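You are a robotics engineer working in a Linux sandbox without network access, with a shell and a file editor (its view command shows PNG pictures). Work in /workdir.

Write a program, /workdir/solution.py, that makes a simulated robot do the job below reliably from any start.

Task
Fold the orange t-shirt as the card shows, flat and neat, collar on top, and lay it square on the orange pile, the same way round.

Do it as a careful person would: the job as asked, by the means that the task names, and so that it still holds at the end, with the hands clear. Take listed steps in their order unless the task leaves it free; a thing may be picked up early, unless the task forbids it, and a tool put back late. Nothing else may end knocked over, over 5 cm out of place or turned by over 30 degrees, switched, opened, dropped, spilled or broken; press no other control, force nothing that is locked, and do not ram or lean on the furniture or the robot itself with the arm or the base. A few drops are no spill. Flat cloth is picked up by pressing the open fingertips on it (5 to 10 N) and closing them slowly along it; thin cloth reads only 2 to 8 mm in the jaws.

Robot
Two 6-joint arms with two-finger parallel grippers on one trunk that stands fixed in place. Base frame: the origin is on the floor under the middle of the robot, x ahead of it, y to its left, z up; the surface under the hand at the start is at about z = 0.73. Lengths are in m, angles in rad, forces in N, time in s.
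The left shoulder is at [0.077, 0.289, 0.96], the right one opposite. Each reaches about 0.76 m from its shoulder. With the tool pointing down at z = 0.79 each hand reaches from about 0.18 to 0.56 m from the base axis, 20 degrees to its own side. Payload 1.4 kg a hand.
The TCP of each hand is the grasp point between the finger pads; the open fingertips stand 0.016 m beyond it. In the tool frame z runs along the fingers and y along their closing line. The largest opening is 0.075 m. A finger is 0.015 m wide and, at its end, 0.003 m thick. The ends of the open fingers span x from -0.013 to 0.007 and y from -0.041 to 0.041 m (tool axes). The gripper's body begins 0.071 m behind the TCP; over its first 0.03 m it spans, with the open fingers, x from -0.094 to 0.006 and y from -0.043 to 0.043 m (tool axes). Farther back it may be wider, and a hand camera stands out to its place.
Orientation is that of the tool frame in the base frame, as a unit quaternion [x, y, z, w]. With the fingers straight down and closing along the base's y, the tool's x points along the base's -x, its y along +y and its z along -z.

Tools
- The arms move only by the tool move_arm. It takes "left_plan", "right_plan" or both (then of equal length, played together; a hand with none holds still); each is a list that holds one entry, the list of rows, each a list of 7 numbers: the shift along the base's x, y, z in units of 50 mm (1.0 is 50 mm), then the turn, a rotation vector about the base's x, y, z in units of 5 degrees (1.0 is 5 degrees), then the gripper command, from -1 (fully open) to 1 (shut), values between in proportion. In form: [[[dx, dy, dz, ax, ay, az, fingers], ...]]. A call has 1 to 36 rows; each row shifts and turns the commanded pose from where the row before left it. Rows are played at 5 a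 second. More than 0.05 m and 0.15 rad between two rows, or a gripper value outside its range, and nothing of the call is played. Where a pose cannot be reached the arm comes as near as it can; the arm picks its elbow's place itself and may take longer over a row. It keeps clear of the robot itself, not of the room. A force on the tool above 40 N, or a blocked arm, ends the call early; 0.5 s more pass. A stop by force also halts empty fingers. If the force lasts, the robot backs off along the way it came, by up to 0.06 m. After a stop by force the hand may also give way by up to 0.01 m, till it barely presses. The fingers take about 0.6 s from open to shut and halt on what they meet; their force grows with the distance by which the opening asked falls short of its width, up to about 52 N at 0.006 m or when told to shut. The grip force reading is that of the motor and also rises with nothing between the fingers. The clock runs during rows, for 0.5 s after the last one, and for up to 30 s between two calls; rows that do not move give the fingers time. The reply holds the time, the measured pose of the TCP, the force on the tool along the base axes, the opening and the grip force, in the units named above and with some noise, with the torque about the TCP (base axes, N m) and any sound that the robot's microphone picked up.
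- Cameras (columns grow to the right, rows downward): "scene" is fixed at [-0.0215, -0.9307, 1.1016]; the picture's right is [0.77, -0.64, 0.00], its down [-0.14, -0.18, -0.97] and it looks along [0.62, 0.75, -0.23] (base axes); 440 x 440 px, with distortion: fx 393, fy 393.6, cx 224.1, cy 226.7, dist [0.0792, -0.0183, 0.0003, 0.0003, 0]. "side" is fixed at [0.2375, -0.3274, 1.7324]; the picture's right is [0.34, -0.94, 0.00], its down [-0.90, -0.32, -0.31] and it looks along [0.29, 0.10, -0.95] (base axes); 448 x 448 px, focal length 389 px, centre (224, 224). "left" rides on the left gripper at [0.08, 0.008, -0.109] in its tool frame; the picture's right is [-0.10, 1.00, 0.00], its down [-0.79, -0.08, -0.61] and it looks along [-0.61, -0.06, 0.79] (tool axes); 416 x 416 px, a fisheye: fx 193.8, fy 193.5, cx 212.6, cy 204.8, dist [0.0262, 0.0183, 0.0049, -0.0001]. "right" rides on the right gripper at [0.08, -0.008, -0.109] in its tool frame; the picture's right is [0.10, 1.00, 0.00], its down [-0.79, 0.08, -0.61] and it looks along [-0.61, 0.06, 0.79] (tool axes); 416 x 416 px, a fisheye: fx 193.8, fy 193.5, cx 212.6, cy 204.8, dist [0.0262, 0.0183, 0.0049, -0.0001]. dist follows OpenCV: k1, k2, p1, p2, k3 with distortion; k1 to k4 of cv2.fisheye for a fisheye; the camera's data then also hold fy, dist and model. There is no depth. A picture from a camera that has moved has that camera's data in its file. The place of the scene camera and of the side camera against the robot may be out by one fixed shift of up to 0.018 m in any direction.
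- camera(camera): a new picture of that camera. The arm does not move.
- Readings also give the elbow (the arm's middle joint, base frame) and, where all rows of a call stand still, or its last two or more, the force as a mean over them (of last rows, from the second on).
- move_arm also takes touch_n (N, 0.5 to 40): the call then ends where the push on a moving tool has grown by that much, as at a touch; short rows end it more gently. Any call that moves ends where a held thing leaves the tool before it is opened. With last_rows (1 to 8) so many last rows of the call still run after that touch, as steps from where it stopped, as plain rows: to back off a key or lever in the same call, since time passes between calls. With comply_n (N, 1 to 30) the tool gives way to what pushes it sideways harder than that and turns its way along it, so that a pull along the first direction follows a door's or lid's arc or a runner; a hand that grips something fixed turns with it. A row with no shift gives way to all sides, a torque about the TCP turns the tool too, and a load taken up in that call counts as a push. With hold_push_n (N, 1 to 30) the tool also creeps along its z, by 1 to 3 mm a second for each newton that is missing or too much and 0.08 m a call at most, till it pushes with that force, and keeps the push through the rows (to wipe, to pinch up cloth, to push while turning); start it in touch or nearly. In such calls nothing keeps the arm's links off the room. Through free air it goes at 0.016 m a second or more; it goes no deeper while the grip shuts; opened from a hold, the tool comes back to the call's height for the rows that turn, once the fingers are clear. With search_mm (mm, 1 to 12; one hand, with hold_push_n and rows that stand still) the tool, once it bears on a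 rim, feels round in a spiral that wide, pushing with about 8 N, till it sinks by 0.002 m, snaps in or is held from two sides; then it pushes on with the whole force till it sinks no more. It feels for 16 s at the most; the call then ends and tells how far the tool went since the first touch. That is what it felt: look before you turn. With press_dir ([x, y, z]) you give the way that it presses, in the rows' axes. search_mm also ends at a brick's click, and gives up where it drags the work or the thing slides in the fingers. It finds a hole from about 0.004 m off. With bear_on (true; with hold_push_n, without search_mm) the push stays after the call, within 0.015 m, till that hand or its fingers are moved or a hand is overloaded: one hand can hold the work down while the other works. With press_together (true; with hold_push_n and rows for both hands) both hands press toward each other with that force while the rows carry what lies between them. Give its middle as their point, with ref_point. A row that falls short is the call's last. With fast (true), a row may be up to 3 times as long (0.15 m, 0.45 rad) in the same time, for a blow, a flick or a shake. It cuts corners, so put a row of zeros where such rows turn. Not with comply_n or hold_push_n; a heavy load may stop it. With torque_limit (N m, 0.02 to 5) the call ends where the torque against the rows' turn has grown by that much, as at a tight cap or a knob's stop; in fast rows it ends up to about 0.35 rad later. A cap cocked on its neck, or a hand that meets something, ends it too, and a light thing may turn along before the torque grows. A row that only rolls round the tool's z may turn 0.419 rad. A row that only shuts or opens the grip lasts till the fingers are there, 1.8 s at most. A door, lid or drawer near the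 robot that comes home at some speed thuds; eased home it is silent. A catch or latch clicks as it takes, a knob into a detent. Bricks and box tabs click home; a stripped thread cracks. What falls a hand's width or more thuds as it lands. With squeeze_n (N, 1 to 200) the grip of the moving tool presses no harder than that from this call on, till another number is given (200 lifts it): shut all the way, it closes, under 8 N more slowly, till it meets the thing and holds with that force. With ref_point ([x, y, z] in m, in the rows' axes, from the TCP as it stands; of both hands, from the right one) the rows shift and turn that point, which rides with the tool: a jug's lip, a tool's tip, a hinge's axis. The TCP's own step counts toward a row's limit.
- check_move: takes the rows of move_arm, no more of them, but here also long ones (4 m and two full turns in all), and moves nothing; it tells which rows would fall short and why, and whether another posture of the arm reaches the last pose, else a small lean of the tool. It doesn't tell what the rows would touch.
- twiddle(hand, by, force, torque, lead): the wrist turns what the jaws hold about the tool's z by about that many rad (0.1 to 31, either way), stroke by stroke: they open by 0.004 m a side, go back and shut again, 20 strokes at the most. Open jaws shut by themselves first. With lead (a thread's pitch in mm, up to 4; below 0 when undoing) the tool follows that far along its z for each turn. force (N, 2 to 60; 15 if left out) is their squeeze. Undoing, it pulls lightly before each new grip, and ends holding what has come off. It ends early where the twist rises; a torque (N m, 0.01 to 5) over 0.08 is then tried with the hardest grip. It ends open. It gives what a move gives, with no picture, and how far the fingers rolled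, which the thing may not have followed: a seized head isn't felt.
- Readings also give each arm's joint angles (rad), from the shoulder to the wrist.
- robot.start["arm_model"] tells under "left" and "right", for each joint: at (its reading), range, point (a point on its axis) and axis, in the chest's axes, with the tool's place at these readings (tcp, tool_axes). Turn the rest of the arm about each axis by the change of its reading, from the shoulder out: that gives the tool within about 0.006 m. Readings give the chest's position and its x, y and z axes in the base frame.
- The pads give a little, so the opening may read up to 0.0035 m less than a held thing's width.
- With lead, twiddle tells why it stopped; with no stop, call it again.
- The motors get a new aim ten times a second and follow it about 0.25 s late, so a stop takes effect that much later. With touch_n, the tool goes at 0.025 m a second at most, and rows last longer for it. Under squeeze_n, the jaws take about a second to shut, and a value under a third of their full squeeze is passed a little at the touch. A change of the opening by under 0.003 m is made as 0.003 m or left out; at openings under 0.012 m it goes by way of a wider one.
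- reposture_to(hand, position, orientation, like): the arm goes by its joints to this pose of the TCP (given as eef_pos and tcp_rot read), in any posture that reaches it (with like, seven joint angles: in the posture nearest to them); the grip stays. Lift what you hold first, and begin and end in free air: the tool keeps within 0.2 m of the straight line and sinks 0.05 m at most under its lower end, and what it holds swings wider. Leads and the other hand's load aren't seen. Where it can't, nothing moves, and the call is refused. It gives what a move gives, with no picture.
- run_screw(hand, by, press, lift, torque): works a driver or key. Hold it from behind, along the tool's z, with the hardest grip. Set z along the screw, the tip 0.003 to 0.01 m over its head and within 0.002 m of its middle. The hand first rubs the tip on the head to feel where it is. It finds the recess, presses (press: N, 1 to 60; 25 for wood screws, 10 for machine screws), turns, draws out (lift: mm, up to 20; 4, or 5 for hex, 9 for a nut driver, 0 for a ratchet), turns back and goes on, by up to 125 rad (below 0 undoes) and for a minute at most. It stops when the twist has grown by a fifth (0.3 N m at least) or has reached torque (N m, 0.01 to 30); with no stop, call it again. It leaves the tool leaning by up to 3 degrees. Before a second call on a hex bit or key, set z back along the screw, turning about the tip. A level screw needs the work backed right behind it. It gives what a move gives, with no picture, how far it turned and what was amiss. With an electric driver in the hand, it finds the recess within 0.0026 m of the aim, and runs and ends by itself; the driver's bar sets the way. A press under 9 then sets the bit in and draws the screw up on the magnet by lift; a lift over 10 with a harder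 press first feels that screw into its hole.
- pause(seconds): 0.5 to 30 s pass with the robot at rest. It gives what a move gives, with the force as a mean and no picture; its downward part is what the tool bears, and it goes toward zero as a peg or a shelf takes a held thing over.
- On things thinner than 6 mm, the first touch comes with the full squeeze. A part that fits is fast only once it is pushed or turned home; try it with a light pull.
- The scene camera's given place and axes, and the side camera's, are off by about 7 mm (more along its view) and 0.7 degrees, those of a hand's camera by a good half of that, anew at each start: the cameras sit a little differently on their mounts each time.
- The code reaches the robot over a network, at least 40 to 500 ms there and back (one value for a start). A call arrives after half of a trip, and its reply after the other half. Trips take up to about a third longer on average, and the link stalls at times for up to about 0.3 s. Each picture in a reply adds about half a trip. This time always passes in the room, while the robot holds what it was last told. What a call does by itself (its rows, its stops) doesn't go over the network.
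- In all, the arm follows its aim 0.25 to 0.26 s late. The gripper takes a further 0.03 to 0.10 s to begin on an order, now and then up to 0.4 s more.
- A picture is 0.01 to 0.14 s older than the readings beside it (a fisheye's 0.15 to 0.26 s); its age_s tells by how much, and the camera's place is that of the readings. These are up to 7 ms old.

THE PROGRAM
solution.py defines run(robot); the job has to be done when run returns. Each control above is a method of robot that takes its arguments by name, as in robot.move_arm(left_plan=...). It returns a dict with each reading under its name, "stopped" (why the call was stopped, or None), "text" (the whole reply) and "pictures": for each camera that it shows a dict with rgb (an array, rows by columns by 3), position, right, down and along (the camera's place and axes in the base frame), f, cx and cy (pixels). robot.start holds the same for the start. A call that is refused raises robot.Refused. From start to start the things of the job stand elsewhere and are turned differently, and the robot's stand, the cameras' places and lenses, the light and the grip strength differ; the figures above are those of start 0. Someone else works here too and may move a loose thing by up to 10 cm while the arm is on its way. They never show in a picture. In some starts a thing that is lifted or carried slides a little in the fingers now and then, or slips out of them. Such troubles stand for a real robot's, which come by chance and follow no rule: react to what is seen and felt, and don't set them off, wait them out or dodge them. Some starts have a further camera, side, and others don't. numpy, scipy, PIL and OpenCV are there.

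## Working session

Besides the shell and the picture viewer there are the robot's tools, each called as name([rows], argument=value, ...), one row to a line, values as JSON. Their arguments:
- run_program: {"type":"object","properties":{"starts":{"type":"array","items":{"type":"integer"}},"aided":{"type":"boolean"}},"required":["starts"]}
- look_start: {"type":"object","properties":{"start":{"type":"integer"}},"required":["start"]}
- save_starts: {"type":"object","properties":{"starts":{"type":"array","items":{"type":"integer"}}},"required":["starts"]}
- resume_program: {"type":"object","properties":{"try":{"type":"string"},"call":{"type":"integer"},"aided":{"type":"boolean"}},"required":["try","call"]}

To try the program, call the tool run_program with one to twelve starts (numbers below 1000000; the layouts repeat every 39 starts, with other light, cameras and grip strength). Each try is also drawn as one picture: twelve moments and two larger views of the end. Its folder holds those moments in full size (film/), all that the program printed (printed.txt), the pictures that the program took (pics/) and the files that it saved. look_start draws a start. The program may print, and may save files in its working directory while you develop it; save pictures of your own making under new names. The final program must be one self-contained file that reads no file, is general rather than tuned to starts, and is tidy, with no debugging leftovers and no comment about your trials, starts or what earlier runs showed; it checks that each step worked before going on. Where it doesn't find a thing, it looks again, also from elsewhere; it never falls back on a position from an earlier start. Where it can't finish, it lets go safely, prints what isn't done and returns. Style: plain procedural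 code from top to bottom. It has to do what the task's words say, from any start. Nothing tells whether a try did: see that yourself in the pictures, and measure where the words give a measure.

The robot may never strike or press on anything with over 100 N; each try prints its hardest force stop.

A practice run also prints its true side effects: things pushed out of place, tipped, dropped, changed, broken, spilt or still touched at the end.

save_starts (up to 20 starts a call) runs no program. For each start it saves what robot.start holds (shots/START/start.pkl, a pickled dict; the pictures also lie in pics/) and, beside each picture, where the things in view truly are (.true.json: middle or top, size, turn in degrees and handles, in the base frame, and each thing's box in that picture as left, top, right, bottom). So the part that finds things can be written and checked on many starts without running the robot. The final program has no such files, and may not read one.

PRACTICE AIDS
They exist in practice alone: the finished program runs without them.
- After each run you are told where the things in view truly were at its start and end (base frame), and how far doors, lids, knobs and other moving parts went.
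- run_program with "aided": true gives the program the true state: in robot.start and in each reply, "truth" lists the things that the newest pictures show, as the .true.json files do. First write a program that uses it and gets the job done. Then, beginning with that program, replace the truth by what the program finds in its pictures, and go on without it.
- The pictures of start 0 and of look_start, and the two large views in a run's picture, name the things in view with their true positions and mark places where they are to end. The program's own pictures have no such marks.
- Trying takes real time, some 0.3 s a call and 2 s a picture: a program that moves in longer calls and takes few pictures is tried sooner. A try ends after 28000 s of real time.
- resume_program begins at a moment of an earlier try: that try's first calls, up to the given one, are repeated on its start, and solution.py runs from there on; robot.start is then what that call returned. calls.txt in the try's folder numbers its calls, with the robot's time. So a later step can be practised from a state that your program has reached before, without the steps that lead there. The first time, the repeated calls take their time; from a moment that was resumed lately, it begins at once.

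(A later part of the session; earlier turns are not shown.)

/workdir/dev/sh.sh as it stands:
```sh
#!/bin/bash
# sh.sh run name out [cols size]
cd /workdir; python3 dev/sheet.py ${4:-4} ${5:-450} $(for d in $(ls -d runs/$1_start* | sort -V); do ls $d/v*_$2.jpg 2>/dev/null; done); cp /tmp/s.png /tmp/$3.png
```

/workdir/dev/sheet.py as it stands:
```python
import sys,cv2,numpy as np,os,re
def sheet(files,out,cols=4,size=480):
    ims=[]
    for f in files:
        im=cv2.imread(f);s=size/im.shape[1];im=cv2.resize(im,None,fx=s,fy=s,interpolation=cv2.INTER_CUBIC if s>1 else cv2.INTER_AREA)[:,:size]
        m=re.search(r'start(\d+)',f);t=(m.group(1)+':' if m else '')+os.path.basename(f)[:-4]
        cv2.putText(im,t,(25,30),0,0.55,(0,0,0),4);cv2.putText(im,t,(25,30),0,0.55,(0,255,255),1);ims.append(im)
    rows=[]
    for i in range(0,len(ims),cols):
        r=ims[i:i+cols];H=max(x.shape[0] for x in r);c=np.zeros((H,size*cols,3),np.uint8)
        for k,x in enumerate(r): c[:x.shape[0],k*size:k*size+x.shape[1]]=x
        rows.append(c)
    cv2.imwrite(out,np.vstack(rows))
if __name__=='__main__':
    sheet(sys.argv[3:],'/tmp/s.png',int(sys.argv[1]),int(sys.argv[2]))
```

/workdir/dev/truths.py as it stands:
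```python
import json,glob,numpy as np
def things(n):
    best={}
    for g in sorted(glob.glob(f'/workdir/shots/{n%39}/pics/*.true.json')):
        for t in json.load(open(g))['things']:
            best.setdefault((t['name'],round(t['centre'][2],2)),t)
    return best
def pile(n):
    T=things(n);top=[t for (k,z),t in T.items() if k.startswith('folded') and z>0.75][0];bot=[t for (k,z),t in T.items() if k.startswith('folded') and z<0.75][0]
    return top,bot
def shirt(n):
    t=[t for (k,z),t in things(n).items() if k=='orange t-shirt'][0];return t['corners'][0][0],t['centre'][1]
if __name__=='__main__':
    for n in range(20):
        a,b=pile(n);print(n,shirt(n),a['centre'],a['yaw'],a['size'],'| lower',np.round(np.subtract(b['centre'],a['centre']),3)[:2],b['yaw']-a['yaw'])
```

View /tmp/a.png

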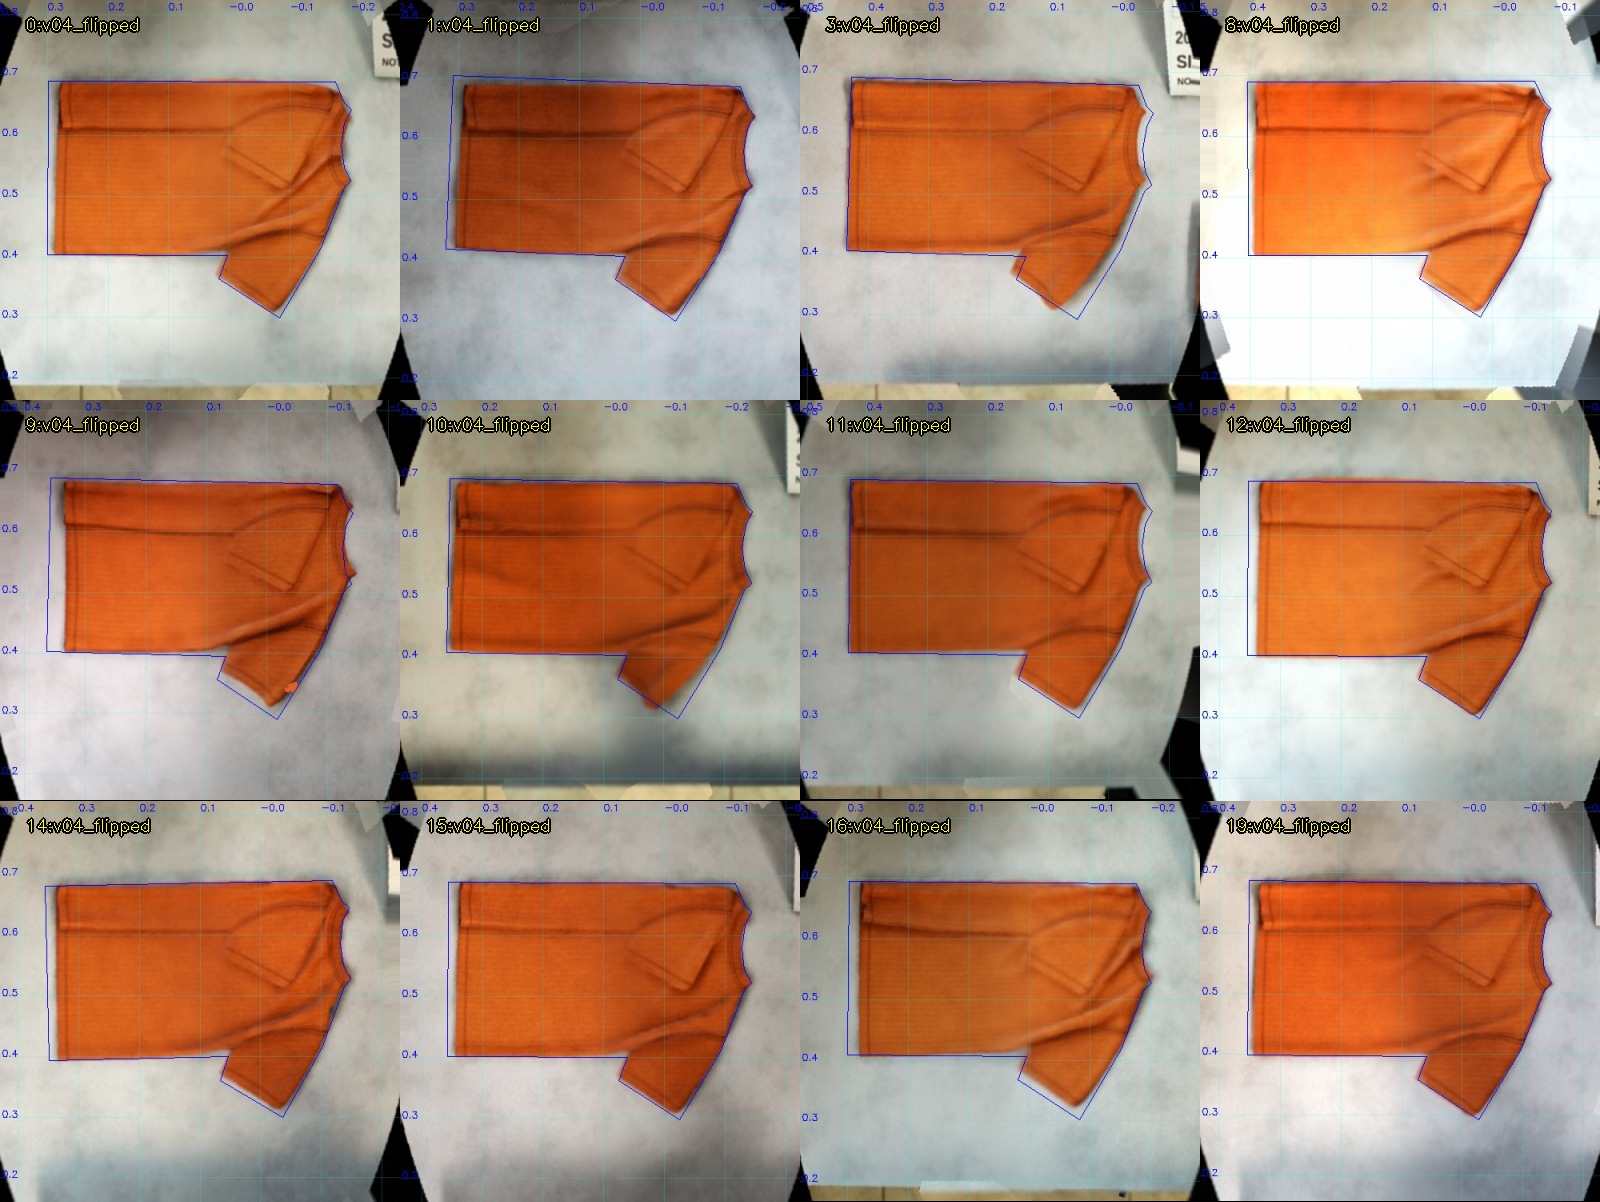

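```bash
cd /workdir && dev/sh.sh 012 packet a 5 380; dev/sh.sh 012 end b 5 380; for s in 12 19 0 11; do echo $s; grep -hE "^(VAR|strip|neck bef|packet|round|PILE|SHIFT|HELD|   truth)" runs/012_start$s/log.txt | cut -c1-330; done
```

```text
12
VAR 0.005 0.03 0.002 0.028 peak 0.22 0.0 side 0.033 us 0.095 swF 0.0
   truth {'centre': [0.476, 0.086, 0.732], 'corners': [[0.199, -0.036, 0.732], [0.747, -0.038, 0.732], [0.666, 0.337, 0.732], [0.302, 0.348, 0.733]], 'top_z': 0.737, 'own_corners': [[0.666, 0.337, 0.732], [0.302, 0.348, 0.733], [0.199, -0.036, 0.732], [0.747, -0.038, 0.732]], 'lies_open': 1.0, 'neck': [0.472, -0.134, 0.732]}
HELD [('left', 0.0032, 43.4), ('right', 0.0029, 46.3)]
   truth {'centre': [0.538, 0.084, 0.734], 'corners': [[0.313, -0.032, 0.731], [0.661, -0.129, 0.737], [0.666, 0.342, 0.739], [0.383, 0.341, 0.733]], 'top_z': 0.755, 'own_corners': [[0.395, 0.342, 0.732], [0.597, 0.34, 0.739], [0.514, -0.049, 0.747], [0.313, -0.032, 0.731]], 'lies_open': 0.77, 'neck': [0.574, -0.13, 0.732]}
HELD [('left', 0.0029, 51.0), ('right', 0.0017, 46.6)]
   truth {'centre': [0.564, 0.085, 0.737], 'corners': [[0.467, -0.119, 0.733], [0.661, -0.123, 0.743], [0.659, 0.342, 0.738], [0.46, 0.341, 0.74]], 'top_z': 0.766, 'own_corners': [[0.504, 0.341, 0.749], [0.59, 0.339, 0.738], [0.511, -0.047, 0.744], [0.592, -0.047, 0.758]], 'lies_open': 0.53, 'neck': [0.569, -0.127, 0.732]}
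   truth {'centre': [0.568, 0.083, 0.737], 'corners': [[0.473, -0.122, 0.732], [0.668, -0.124, 0.743], [0.657, 0.343, 0.738], [0.458, 0.337, 0.741]], 'top_z': 0.756, 'own_corners': [[0.52, 0.338, 0.741], [0.588, 0.339, 0.739], [0.517, -0.05, 0.745], [0.627, -0.05, 0.744]], 'lies_open': 0.53, 'neck': [0.574, -0.131, 0.732]}
   truth {'centre': [0.5, -0.01, 0.736], 'corners': [[0.701, -0.116, 0.733], [0.714, 0.076, 0.743], [0.249, 0.099, 0.738], [0.237, -0.1, 0.74]], 'top_z': 0.755, 'own_corners': [[0.242, -0.039, 0.741], [0.247, 0.029, 0.738], [0.632, -0.07, 0.739], [0.634, 0.039, 0.744]], 'lies_open': 0.53, 'neck': [0.715, -0.015, 0.732]}
strip [0.02   0.103  0.44   0.1029] [ 0.02   -0.0956  0.44   -0.0968] [ 0.0014 -0.08    0.0088  0.08  ] [ 0.479  -0.03    0.4882  0.03  ]
HELD [('left', 0.0032, 51.3), ('right', 0.0035, 51.0)]
neck before [ 0.717  -0.0155] fold [ 0.4951 -0.01  ]
   truth {'centre': [0.612, -0.013, 0.741], 'corners': [[0.504, -0.109, 0.737], [0.719, -0.111, 0.732], [0.721, 0.087, 0.738], [0.507, 0.091, 0.747]], 'top_z': 0.777, 'own_corners': [[0.73, -0.05, 0.737], [0.73, 0.027, 0.755], [0.648, -0.067, 0.738], [0.644, 0.042, 0.74]], 'lies_open': 0.26, 'neck': [0.729, -0.011, 0.732]}
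packet [[[0.036, 0.104], [0.202, 0.108]], [[0.228, 0.074], [0.233, -0.074]], [[0.202, -0.106], [0.036, -0.105]], [[0.002, -0.074], [-0.001, 0.074]]]
   truth {'centre': [0.376, -0.064, 0.742], 'corners': [[0.315, -0.191, 0.737], [0.516, -0.113, 0.744], [0.429, 0.064, 0.743], [0.24, -0.033, 0.732]], 'top_z': 0.773, 'own_corners': [[0.257, -0.091, 0.737], [0.281, -0.141, 0.751], [0.323, -0.037, 0.738], [0.369, -0.124, 0.74]], 'lies_open': 0.26, 'neck': [0.272, -0.116, 0.74]}
round [[[0.036, 0.106], [0.202, 0.102]], [[0.23, 0.074], [0.234, -0.074]], [[0.202, -0.09], [0.036, -0.097]], [[0.005, -0.074], [-0.002, 0.074]]]
PILE [ 0.3125 -0.3765  0.0025] -89.858381366687
HELD [('left', 0.0026, 38.5), ('right', 0.0058, 33.9)]
SHIFT 0.0 half 0.06684346529532909 off 0.002772927532911154
   truth {'centre': [0.409, -0.38, 0.913], 'corners': [[0.405, -0.498, 0.818], [0.479, -0.314, 0.797], [0.38, -0.272, 0.821], [0.359, -0.476, 0.846]], 'top_z': 1.043, 'own_corners': [[0.391, -0.269, 0.792], [0.402, -0.454, 0.811], [0.402, -0.358, 0.865], [0.395, -0.362, 0.804]], 'lies_open': 0.1, 'neck': [0.419, -0.413, 0.789]}
   truth {'centre': [0.306, -0.38, 0.786], 'corners': [[0.412, -0.49, 0.777], [0.441, -0.293, 0.792], [0.224, -0.274, 0.779], [0.214, -0.458, 0.776]], 'top_z': 0.818, 'own_corners': [[0.339, -0.264, 0.731], [0.395, -0.47, 0.775], [0.347, -0.367, 0.777], [0.389, -0.341, 0.772]], 'lies_open': 0.29, 'neck': [0.417, -0.404, 0.773]}
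   truth {'centre': [0.305, -0.381, 0.785], 'corners': [[0.419, -0.486, 0.782], [0.442, -0.294, 0.791], [0.224, -0.273, 0.78], [0.203, -0.472, 0.796]], 'top_z': 0.816, 'own_corners': [[0.339, -0.264, 0.731], [0.396, -0.471, 0.774], [0.347, -0.367, 0.777], [0.389, -0.341, 0.772]], 'lies_open': 0.31, 'neck': [0.416, -0.404, 0.773]
19
VAR 0.0 0.036 -0.002 0.034 peak 0.22 0.0 side 0.045 us 0.095 swF 0.012
   truth {'centre': [0.478, 0.086, 0.732], 'corners': [[0.204, -0.042, 0.732], [0.751, -0.031, 0.732], [0.663, 0.341, 0.732], [0.3, 0.343, 0.733]], 'top_z': 0.737, 'own_corners': [[0.663, 0.341, 0.732], [0.3, 0.343, 0.733], [0.204, -0.042, 0.732], [0.751, -0.031, 0.732]], 'lies_open': 1.0, 'neck': [0.479, -0.135, 0.732]}
HELD [('left', 0.0034, 43.9), ('right', 0.0036, 44.2)]
   truth {'centre': [0.544, 0.086, 0.734], 'corners': [[0.309, -0.036, 0.732], [0.661, -0.132, 0.74], [0.667, 0.343, 0.738], [0.392, 0.344, 0.737]], 'top_z': 0.757, 'own_corners': [[0.402, 0.344, 0.732], [0.598, 0.339, 0.741], [0.517, -0.046, 0.739], [0.309, -0.036, 0.732]], 'lies_open': 0.77, 'neck': [0.578, -0.134, 0.732]}
HELD [('left', 0.0023, 47.5), ('right', 0.0021, 47.3)]
   truth {'centre': [0.567, 0.088, 0.737], 'corners': [[0.469, -0.119, 0.733], [0.656, -0.13, 0.74], [0.66, 0.345, 0.737], [0.463, 0.341, 0.738]], 'top_z': 0.762, 'own_corners': [[0.501, 0.343, 0.742], [0.59, 0.339, 0.742], [0.515, -0.042, 0.736], [0.594, -0.043, 0.757]], 'lies_open': 0.54, 'neck': [0.572, -0.13, 0.732]}
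   truth {'centre': [0.572, 0.088, 0.736], 'corners': [[0.482, -0.124, 0.732], [0.669, -0.126, 0.74], [0.659, 0.345, 0.736], [0.459, 0.34, 0.733]], 'top_z': 0.756, 'own_corners': [[0.517, 0.338, 0.741], [0.589, 0.339, 0.742], [0.524, -0.045, 0.736], [0.622, -0.038, 0.744]], 'lies_open': 0.55, 'neck': [0.585, -0.129, 0.732]}
   truth {'centre': [0.501, -0.006, 0.736], 'corners': [[0.24, -0.1, 0.733], [0.707, -0.111, 0.733], [0.723, 0.074, 0.74], [0.25, 0.101, 0.736]], 'top_z': 0.756, 'own_corners': [[0.248, -0.042, 0.741], [0.252, 0.029, 0.741], [0.631, -0.064, 0.736], [0.63, 0.035, 0.744]], 'lies_open': 0.55, 'neck': [0.72, -0.009, 0.732]}
strip [0.02   0.1023 0.44   0.1047] [ 0.02   -0.1016  0.44   -0.1055] [ 0.0012 -0.08    0.0049  0.08  ] [ 0.4768 -0.03    0.4774  0.03  ]
HELD [('left', 0.0063, 6.8), ('right', 0.0073, 10.7)]
neck before [ 0.7171 -0.0126] fold [ 0.4951 -0.0094]
   truth {'centre': [0.623, -0.007, 0.741], 'corners': [[0.728, -0.112, 0.733], [0.743, 0.074, 0.737], [0.524, 0.102, 0.758], [0.515, -0.11, 0.743]], 'top_z': 0.772, 'own_corners': [[0.749, -0.052, 0.737], [0.748, 0.027, 0.742], [0.653, -0.065, 0.735], [0.653, 0.034, 0.739]], 'lies_open': 0.27, 'neck': [0.741, -0.01, 0.732]}
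packet [[[0.036, 0.113], [0.202, 0.114]], [[0.234, 0.074], [0.236, -0.074]], [[0.202, -0.109], [0.036, -0.106]], [[0.001, -0.074], [0.001, 0.074]]]
   truth {'centre': [0.384, -0.069, 0.74], 'corners': [[0.318, -0.199, 0.748], [0.524, -0.11, 0.759], [0.425, 0.071, 0.742], [0.243, -0.033, 0.734]], 'top_z': 0.766, 'own_corners': [[0.253, -0.094, 0.737], [0.292, -0.156, 0.74], [0.33, -0.035, 0.736], [0.381, -0.12, 0.739]], 'lies_open': 0.28, 'neck': [0.281, -0.126, 0.732]}
round [[[0.036, 0.106], [0.202, 0.107]], [[0.237, 0.074], [0.237, -0.074]], [[0.202, -0.107], [0.036, -0.105]], [[-0.001, -0.074], [0.002, 0.074]]]
PILE [ 0.3424 -0.4062 -0.0306] -91.75360891926717
HELD [('left', 0.0032, 45.5), ('right', 0.0061, 37.6)]
SHIFT 0.0 half 0.05583981779391864 off 0.0033522842297902854
   truth {'centre': [0.444, -0.424, 0.908], 'corners': [[0.436, -0.555, 0.834], [0.515, -0.332, 0.8], [0.416, -0.305, 0.821], [0.388, -0.525, 0.838]], 'top_z': 1.049, 'own_corners': [[0.405, -0.319, 0.777], [0.433, -0.518, 0.817], [0.43, -0.394, 0.861], [0.445, -0.337, 0.786]], 'lies_open': 0.1, 'neck': [0.454, -0.464, 0.789]}
   truth {'centre': [0.345, -0.412, 0.785], 'corners': [[0.243, -0.5, 0.779], [0.449, -0.516, 0.754], [0.454, -0.306, 0.779], [0.262, -0.307, 0.795]], 'top_z': 0.821, 'own_corners': [[0.408, -0.32, 0.776], [0.382, -0.504, 0.732], [0.385, -0.38, 0.791], [0.424, -0.335, 0.775]], 'lies_open': 0.28, 'neck': [0.439, -0.464, 0.773]}
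   truth {'centre': [0.344, -0.412, 0.784], 'corners': [[0.443, -0.522, 0.748], [0.455, -0.306, 0.775], [0.263, -0.301, 0.788], [0.22, -0.497, 0.793]], 'top_z': 0.82, 'own_corners': [[0.407, -0.32, 0.776], [0.382, -0.504, 0.731], [0.387, -0.38, 0.791], [0.424, -0.335, 0.772]], 'lies_open': 0.3, 'neck': [0.439, -0.464, 0.773]}
0
VAR 0.013 0.03 0.004 0.03 peak 0.205 0.03 side 0.033 us 0.108 swF 0.0
   truth {'centre': [0.476, 0.038, 0.732], 'corners': [[0.201, -0.09, 0.732], [0.749, -0.082, 0.732], [0.663, 0.29, 0.732], [0.298, 0.296, 0.733]], 'top_z': 0.737, 'own_corners': [[0.663, 0.29, 0.732], [0.298, 0.296, 0.733], [0.201, -0.09, 0.732], [0.749, -0.082, 0.732]], 'lies_open': 1.0, 'neck': [0.476, -0.183, 0.732]}
HELD [('left', 0.0038, 13.9), ('right', 0.0032, 42.2)]
   truth {'centre': [0.539, 0.038, 0.735], 'corners': [[0.652, -0.179, 0.743], [0.673, 0.289, 0.741], [0.408, 0.301, 0.742], [0.387, -0.119, 0.736]], 'top_z': 0.758, 'own_corners': [[0.424, 0.3, 0.732], [0.602, 0.279, 0.741], [0.503, -0.093, 0.74], [0.345, -0.038, 0.731]], 'lies_open': 0.74, 'neck': [0.559, -0.182, 0.732]}
HELD [('left', 0.0022, 51.6), ('right', 0.0024, 51.5)]
   truth {'centre': [0.544, 0.031, 0.738], 'corners': [[0.469, -0.194, 0.732], [0.62, -0.179, 0.741], [0.641, 0.278, 0.74], [0.459, 0.276, 0.757]], 'top_z': 0.768, 'own_corners': [[0.489, 0.28, 0.741], [0.568, 0.269, 0.741], [0.472, -0.093, 0.736], [0.546, -0.068, 0.758]], 'lies_open': 0.46, 'neck': [0.527, -0.182, 0.732]}
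   truth {'centre': [0.559, 0.021, 0.737], 'corners': [[0.478, -0.2, 0.732], [0.628, -0.19, 0.741], [0.638, 0.276, 0.74], [0.467, 0.273, 0.736]], 'top_z': 0.764, 'own_corners': [[0.513, 0.264, 0.739], [0.566, 0.263, 0.741], [0.484, -0.099, 0.736], [0.606, -0.087, 0.762]], 'lies_open': 0.46, 'neck': [0.535, -0.189, 0.732]}
   truth {'centre': [0.494, -0.001, 0.737], 'corners': [[0.71, -0.099, 0.732], [0.712, 0.047, 0.74], [0.251, 0.109, 0.739], [0.235, -0.064, 0.735]], 'top_z': 0.763, 'own_corners': [[0.249, -0.019, 0.739], [0.258, 0.036, 0.741], [0.611, -0.089, 0.737], [0.603, 0.033, 0.762]], 'lies_open': 0.47, 'neck': [0.704, -0.045, 0.732]}
strip [0.02   0.1079 0.44   0.0887] [ 0.02   -0.0733  0.44   -0.0943] [-0.003 -0.08   0.007  0.08 ] [ 0.4651 -0.03    0.4816  0.03  ]
HELD [('left', 0.003, 52.3), ('right', 0.0027, 52.0)]
neck before [ 0.7118 -0.0201] fold [ 0.49   -0.0122]
   truth {'centre': [0.609, -0.014, 0.743], 'corners': [[0.737, -0.096, 0.732], [0.728, 0.054, 0.738], [0.509, 0.083, 0.744], [0.494, -0.086, 0.75]], 'top_z': 0.778, 'own_corners': [[0.721, -0.038, 0.734], [0.723, 0.013, 0.754], [0.637, -0.09, 0.735], [0.634, 0.037, 0.749]], 'lies_open': 0.24, 'neck': [0.727, -0.04, 0.732]}
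packet [[[0.036, 0.099], [0.202, 0.105]], [[0.229, 0.074], [0.231, -0.074]], [[0.202, -0.089], [0.036, -0.08]], [[0.002, -0.074], [-0.0, 0.074]]]
   truth {'centre': [0.373, -0.067, 0.742], 'corners': [[0.306, -0.186, 0.738], [0.509, -0.092, 0.741], [0.428, 0.05, 0.745], [0.222, -0.063, 0.732]], 'top_z': 0.773, 'own_corners': [[0.264, -0.104, 0.735], [0.283, -0.145, 0.745], [0.312, -0.016, 0.735], [0.381, -0.124, 0.75]], 'lies_open': 0.24, 'neck': [0.26, -0.107, 0.732]}
round [[[0.036, 0.099], [0.202, 0.106]], [[0.235, 0.074], [0.231, -0.074]], [[0.202, -0.085], [0.036, -0.076]], [[0.008, -0.074], [-0.001, 0.074]]]
PILE [ 0.3449 -0.4254  0.0215] -88.76932240547913
HELD [('left', 0.0051, 51.8), ('right', 0.0065, 28.1)]
SHIFT 0.0 half 0.05065448661846246 off 0.002427094729451698
   truth {'centre': [0.453, -0.423, 0.921], 'corners': [[0.456, -0.526, 0.832], [0.497, -0.348, 0.805], [0.435, -0.338, 0.825], [0.406, -0.514, 0.838]], 'top_z': 1.044, 'own_corners': [[0.438, -0.389, 0.803], [0.441, -0.492, 0.811], [0.469, -0.372, 0.862], [0.445, -0.485, 0.88]], 'lies_open': 0.07, 'neck': [0.458, -0.417, 0.794]
   truth {'centre': [0.337, -0.419, 0.787], 'corners': [[0.254, -0.502, 0.79], [0.432, -0.525, 0.772], [0.464, -0.328, 0.779], [0.243, -0.341, 0.791]], 'top_z': 0.815, 'own_corners': [[0.424, -0.377, 0.777], [0.41, -0.508, 0.776], [0.401, -0.372, 0.802], [0.384, -0.477, 0.779]], 'lies_open': 0.23, 'neck': [0.46, -0.404, 0.774]}
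   truth {'centre': [0.336, -0.418, 0.787], 'corners': [[0.239, -0.501, 0.802], [0.432, -0.525, 0.772], [0.466, -0.328, 0.777], [0.232, -0.338, 0.8]], 'top_z': 0.815, 'own_corners': [[0.425, -0.378, 0.776], [0.41, -0.508, 0.776], [0.403, -0.372, 0.801], [0.384, -0.477, 0.779]], 'lies_open': 0.25, 'neck': [0.46, -0.404, 0.773]}
11
VAR 0.013 0.03 0.004 0.03 peak 0.22 0.0 side 0.055 us 0.095 swF 0.012
   truth {'centre': [0.473, 0.174, 0.732], 'corners': [[0.199, 0.045, 0.732], [0.746, 0.055, 0.732], [0.657, 0.429, 0.732], [0.293, 0.431, 0.733]], 'top_z': 0.737, 'own_corners': [[0.657, 0.429, 0.732], [0.293, 0.431, 0.733], [0.199, 0.045, 0.732], [0.746, 0.055, 0.732]], 'lies_open': 1.0, 'neck': [0.474, -0.047, 0.732]}
HELD [('left', 0.0035, 38.0), ('right', 0.003, 40.1)]
   truth {'centre': [0.54, 0.175, 0.734], 'corners': [[0.365, 0.031, 0.74], [0.667, -0.04, 0.735], [0.67, 0.429, 0.734], [0.395, 0.437, 0.741]], 'top_z': 0.751, 'own_corners': [[0.401, 0.437, 0.732], [0.606, 0.427, 0.744], [0.519, 0.04, 0.739], [0.329, 0.09, 0.731]], 'lies_open': 0.76, 'neck': [0.563, -0.047, 0.732]}
HELD [('left', 0.0014, 46.9), ('right', 0.0021, 54.0)]
   truth {'centre': [0.555, 0.17, 0.738], 'corners': [[0.48, -0.06, 0.737], [0.641, -0.039, 0.732], [0.649, 0.416, 0.744], [0.474, 0.426, 0.742]], 'top_z': 0.776, 'own_corners': [[0.518, 0.43, 0.74], [0.583, 0.416, 0.744], [0.495, 0.039, 0.735], [0.561, 0.057, 0.755]], 'lies_open': 0.48, 'neck': [0.537, -0.046, 0.732]}
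   truth {'centre': [0.556, 0.167, 0.737], 'corners': [[0.477, -0.061, 0.736], [0.639, -0.044, 0.732], [0.644, 0.42, 0.734], [0.465, 0.421, 0.736]], 'top_z': 0.762, 'own_corners': [[0.543, 0.422, 0.741], [0.58, 0.416, 0.745], [0.493, 0.037, 0.735], [0.585, 0.046, 0.754]], 'lies_open': 0.48, 'neck': [0.535, -0.049, 0.732]}
   truth {'centre': [0.495, 0.068, 0.737], 'corners': [[0.238, -0.024, 0.736], [0.729, -0.009, 0.733], [0.707, 0.153, 0.732], [0.24, 0.156, 0.734]], 'top_z': 0.761, 'own_corners': [[0.238, 0.053, 0.741], [0.244, 0.091, 0.744], [0.629, 0.008, 0.735], [0.616, 0.097, 0.754]], 'lies_open': 0.49, 'neck': [0.714, 0.05, 0.732]}
strip [0.02   0.0948 0.44   0.0969] [ 0.02   -0.091   0.44   -0.0847] [ 0.0008 -0.08    0.004   0.08  ] [ 0.4798 -0.03    0.485   0.03  ]
HELD [('left', 0.0028, 42.8), ('right', 0.0035, 47.4)]
neck before [0.7146 0.0699] fold [0.4926 0.0708]
   truth {'centre': [0.609, 0.065, 0.743], 'corners': [[0.749, -0.014, 0.732], [0.734, 0.148, 0.732], [0.507, 0.168, 0.747], [0.501, -0.014, 0.748]], 'top_z': 0.785, 'own_corners': [[0.718, 0.052, 0.734], [0.696, 0.085, 0.775], [0.65, 0.006, 0.735], [0.647, 0.096, 0.746]], 'lies_open': 0.25, 'neck': [0.737, 0.044, 0.732]}
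packet [[[0.036, 0.106], [0.202, 0.105]], [[0.238, 0.074], [0.234, -0.074]], [[0.202, -0.097], [0.036, -0.113]], [[0.003, -0.074], [-0.002, 0.074]]]
   truth {'centre': [0.374, -0.034, 0.743], 'corners': [[0.299, -0.159, 0.74], [0.509, -0.08, 0.747], [0.433, 0.082, 0.734], [0.217, -0.019, 0.732]], 'top_z': 0.782, 'own_corners': [[0.271, -0.066, 0.734], [0.282, -0.097, 0.742], [0.316, 0.005, 0.735], [0.354, -0.078, 0.747]], 'lies_open': 0.25, 'neck': [0.252, -0.067, 0.732]}
round [[[0.036, 0.105], [0.202, 0.105]], [[0.238, 0.074], [0.238, -0.074]], [[0.202, -0.086], [0.036, -0.078]], [[0.004, -0.074], [-0.002, 0.074]]]
PILE [ 0.4479 -0.3223  0.1894] -79.14726569167357
HELD [('left', 0.0048, 54.1), ('right', 0.0051, 53.8)]
SHIFT 0.0 half 0.026490171743220325 off 0.011792890565681658
   truth {'centre': [0.54, -0.327, 0.912], 'corners': [[0.513, -0.412, 0.837], [0.587, -0.389, 0.796], [0.544, -0.24, 0.982], [0.468, -0.305, 0.838]], 'top_z': 1.04, 'own_corners': [[0.485, -0.326, 0.813], [0.544, -0.379, 0.817], [0.569, -0.315, 0.857], [0.519, -0.36, 0.853]], 'lies_open': 0.09, 'neck': [0.536, -0.323, 0.78]}
   truth {'centre': [0.444, -0.339, 0.791], 'corners': [[0.363, -0.423, 0.787], [0.567, -0.401, 0.77], [0.581, -0.254, 0.766], [0.347, -0.275, 0.794]], 'top_z': 0.82, 'own_corners': [[0.485, -0.317, 0.773], [0.524, -0.406, 0.775], [0.501, -0.282, 0.804], [0.507, -0.378, 0.785]], 'lies_open': 0.21, 'neck': [0.552, -0.321, 0.773]}
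   truth {'centre': [0.439, -0.339, 0.791], 'corners': [[0.339, -0.424, 0.779], [0.566, -0.4, 0.771], [0.576, -0.249, 0.767], [0.335, -0.269, 0.791]], 'top_z': 0.818, 'own_corners': [[0.484, -0.318, 0.773], [0.524, -0.407, 0.775], [0.496, -0.279, 0.802], [0.506, -0.378, 0.785]], 'lies_open': 0.23, 'neck': [0.553, -0.32, 0.773]}
```

View /tmp/a.png

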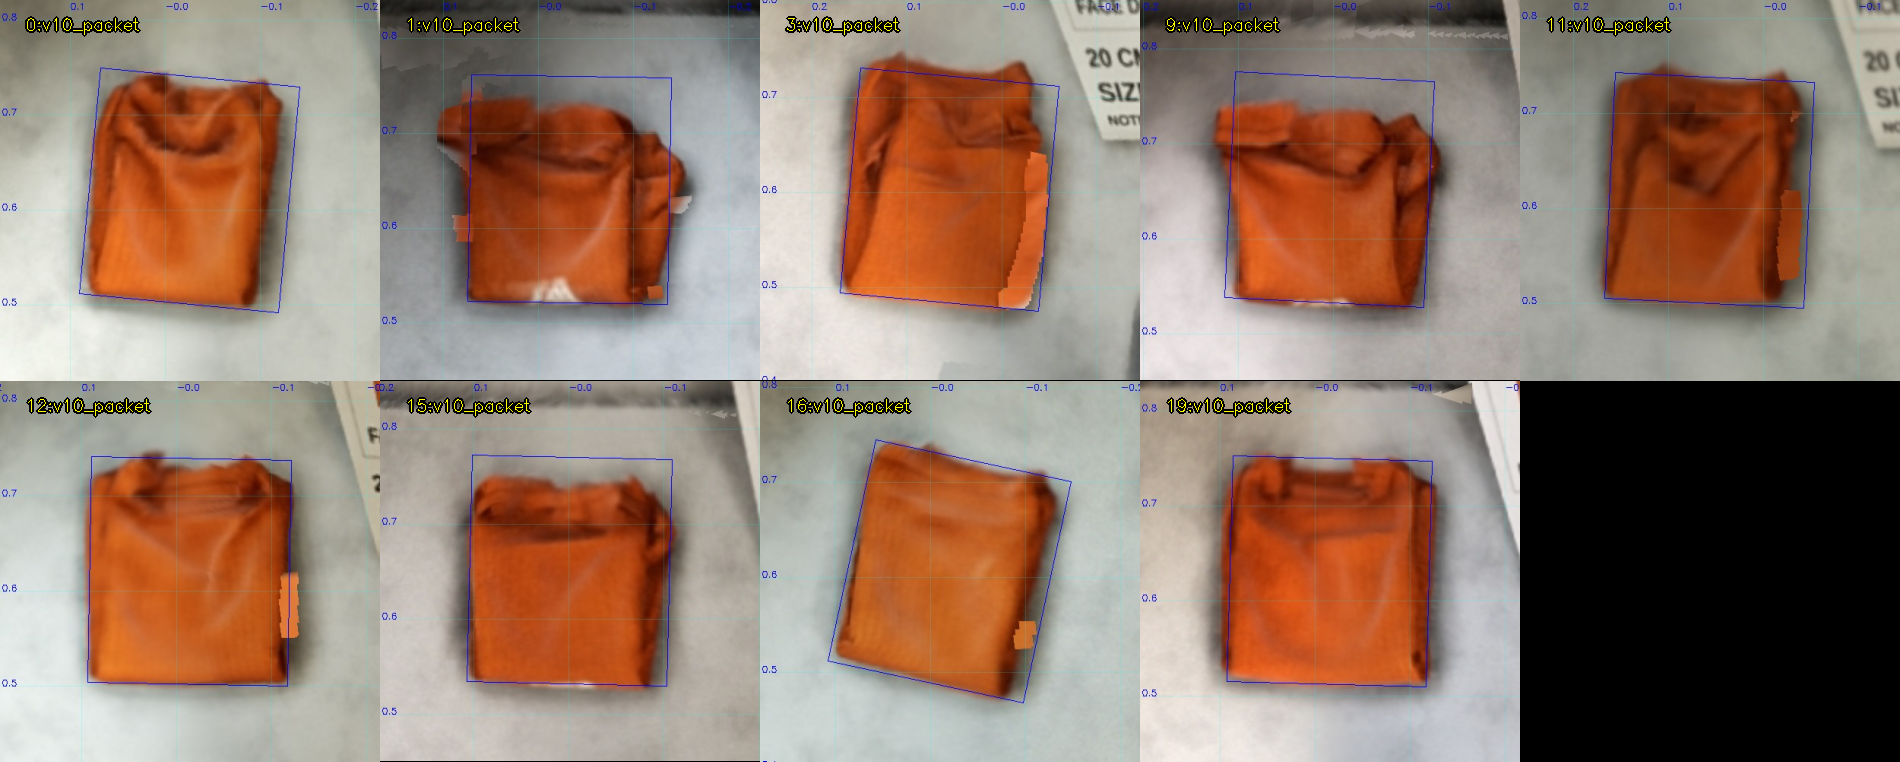

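View /tmp/b.png

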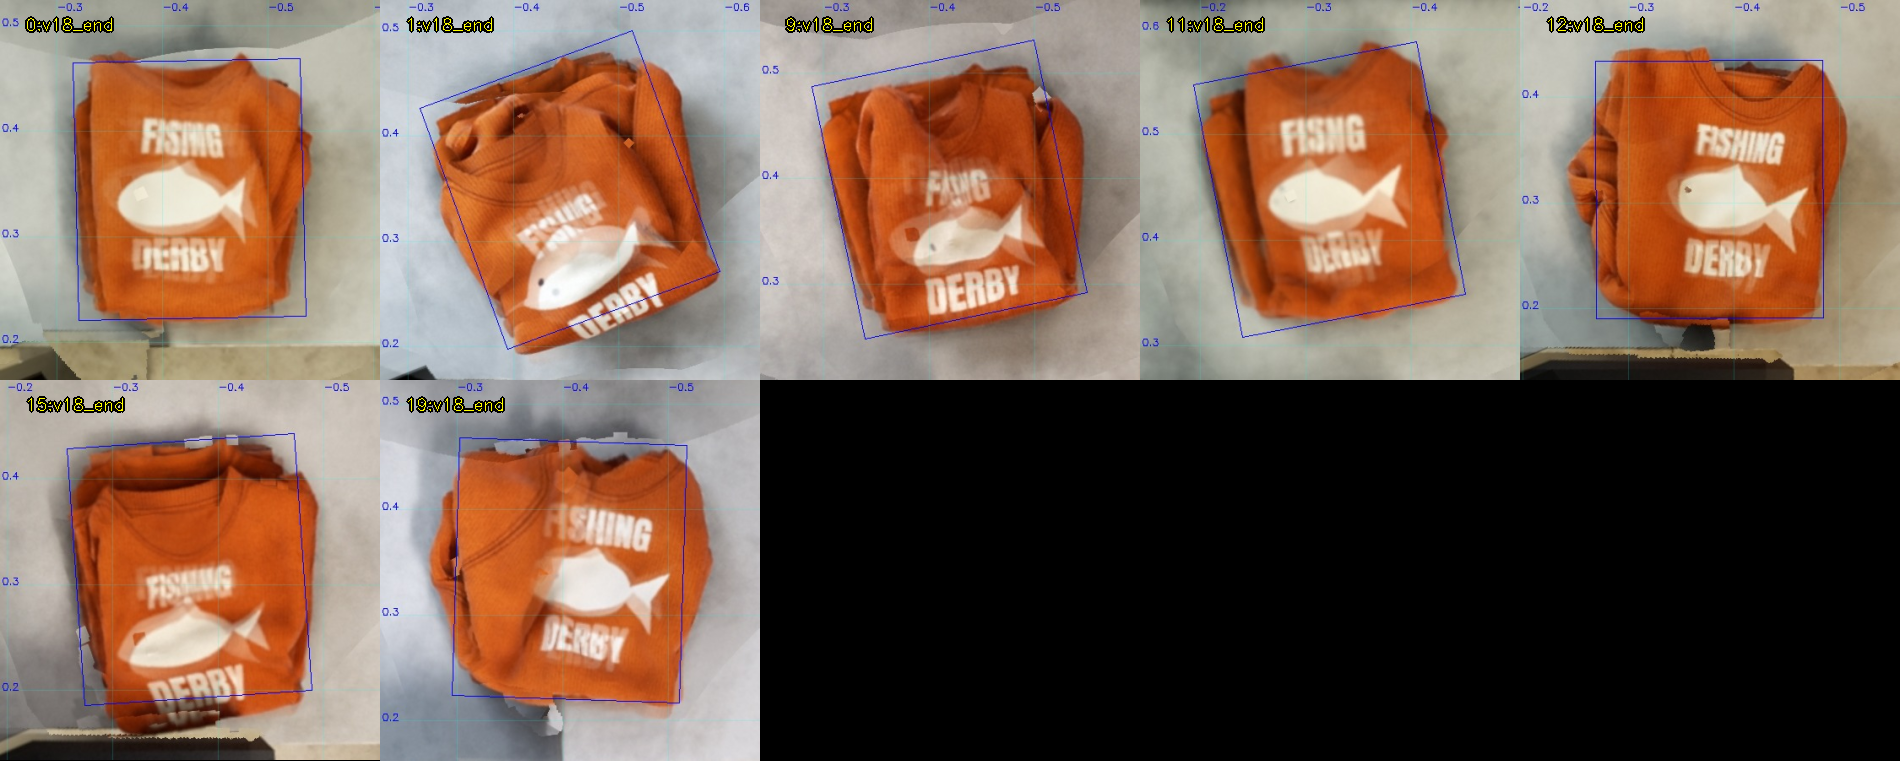

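```bash
cd /workdir && python3 - <<'E'
import cv2,numpy as np,glob
rows=[]
for s in (12,19,0):
    ims=[]
    for n in('carry_scene','carry_right','carry_left','laid_scene'):
        im=cv2.imread(glob.glob(f'runs/012_start{s}/v*_{n}.jpg')[0]);ims.append(cv2.resize(im,(470,470),interpolation=cv2.INTER_CUBIC))
    rows.append(np.hstack(ims))
cv2.imwrite('/tmp/a.png',np.vstack(rows))
E
ls runs/011_start12; dev/sh.sh 011 end b 6 320; python3 dev/truths.py
```

```text
calls.txt
film
film.png
log.txt
pics
printed.txt
rec.pkl
solution.py
v01_turned.jpg
v02_turned_scene.jpg
v03_hang_scene.jpg
v04_flipped.jpg
v05_flipped_scene.jpg
v06_sides.jpg
v07_sides_scene.jpg
v08_strip.jpg
v09_strip_scene.jpg
v10_packet.jpg
v11_packet_scene.jpg
v12_round.jpg
v13_round_scene.jpg
v14_pile.jpg
v15_lifted_scene.jpg
v16_carry_scene.jpg
v17_laid_scene.jpg
v18_end.jpg
v19_end_scene.jpg
v20_shifted.jpg
v21_shifted_scene.jpg
0 (0.224, -0.05) [0.345, -0.417, 0.761] -88.0 [0.215, 0.244, 0.021] | lower [-0.003  0.004] -3.0
1 (0.174, -0.05) [0.351, -0.454, 0.761] -69.0 [0.215, 0.244, 0.021] | lower [-0.002  0.006] -2.0
2 (0.174, 0.05) [0.327, -0.324, 0.761] -83.0 [0.215, 0.244, 0.021] | lower [0.001 0.007] -3.0
3 (0.224, 0.1) [0.372, -0.257, 0.761] -95.0 [0.215, 0.244, 0.021] | lower [-0.003 -0.001] -3.0
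4 (0.174, 0.0) [0.333, -0.378, 0.761] -105.0 [0.215, 0.244, 0.021] | lower [-0.002  0.001] -2.0
5 (0.174, 0.05) [0.33, -0.358, 0.761] -81.0 [0.215, 0.244, 0.021] | lower [0.    0.009] -2.0
6 (0.174, 0.0) [0.336, -0.402, 0.761] -99.0 [0.215, 0.244, 0.021] | lower [-0.002 -0.003] -3.0
7 (0.174, 0.05) [0.369, -0.349, 0.761] -91.0 [0.215, 0.244, 0.021] | lower [-0.003  0.002] -2.0
8 (0.224, 0.05) [0.394, -0.347, 0.761] -75.0 [0.215, 0.244, 0.021] | lower [-0.001  0.009] -3.0
9 (0.174, 0.0) [0.391, -0.419, 0.761] -77.0 [0.215, 0.244, 0.021] | lower [0.   0.01] -3.0
10 (0.224, -0.1) [0.381, -0.475, 0.761] -82.0 [0.215, 0.244, 0.021] | lower [0.    0.009] -3.0
11 (0.224, 0.1) [0.449, -0.318, 0.761] -78.0 [0.215, 0.244, 0.021] | lower [-0.001  0.009] -3.0
12 (0.174, 0.0) [0.317, -0.372, 0.761] -89.0 [0.215, 0.244, 0.021] | lower [-0.003  0.003] -2.0
13 (0.174, 0.05) [0.383, -0.364, 0.761] -76.0 [0.215, 0.244, 0.021] | lower [-0.001  0.009] -2.0
14 (0.174, 0.0) [0.33, -0.386, 0.761] -75.0 [0.215, 0.244, 0.021] | lower [-0.001  0.009] -2.0
15 (0.174, 0.0) [0.317, -0.371, 0.761] -85.0 [0.215, 0.244, 0.021] | lower [0.    0.006] -3.0
16 (0.224, -0.05) [0.37, -0.428, 0.761] -91.0 [0.215, 0.244, 0.021] | lower [-0.003  0.002] -2.0
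17 (0.174, -0.05) [0.316, -0.436, 0.761] -91.0 [0.215, 0.244, 0.021] | lower [-0.003  0.003] -2.0
18 (0.174, -0.05) [0.317, -0.431, 0.761] -88.0 [0.215, 0.244, 0.021] | lower [-0.002  0.004] -2.0
19 (0.174, 0.0) [0.347, -0.402, 0.761] -91.0 [0.215, 0.244, 0.021] | lower [-0.002  0.003] -2.0
```

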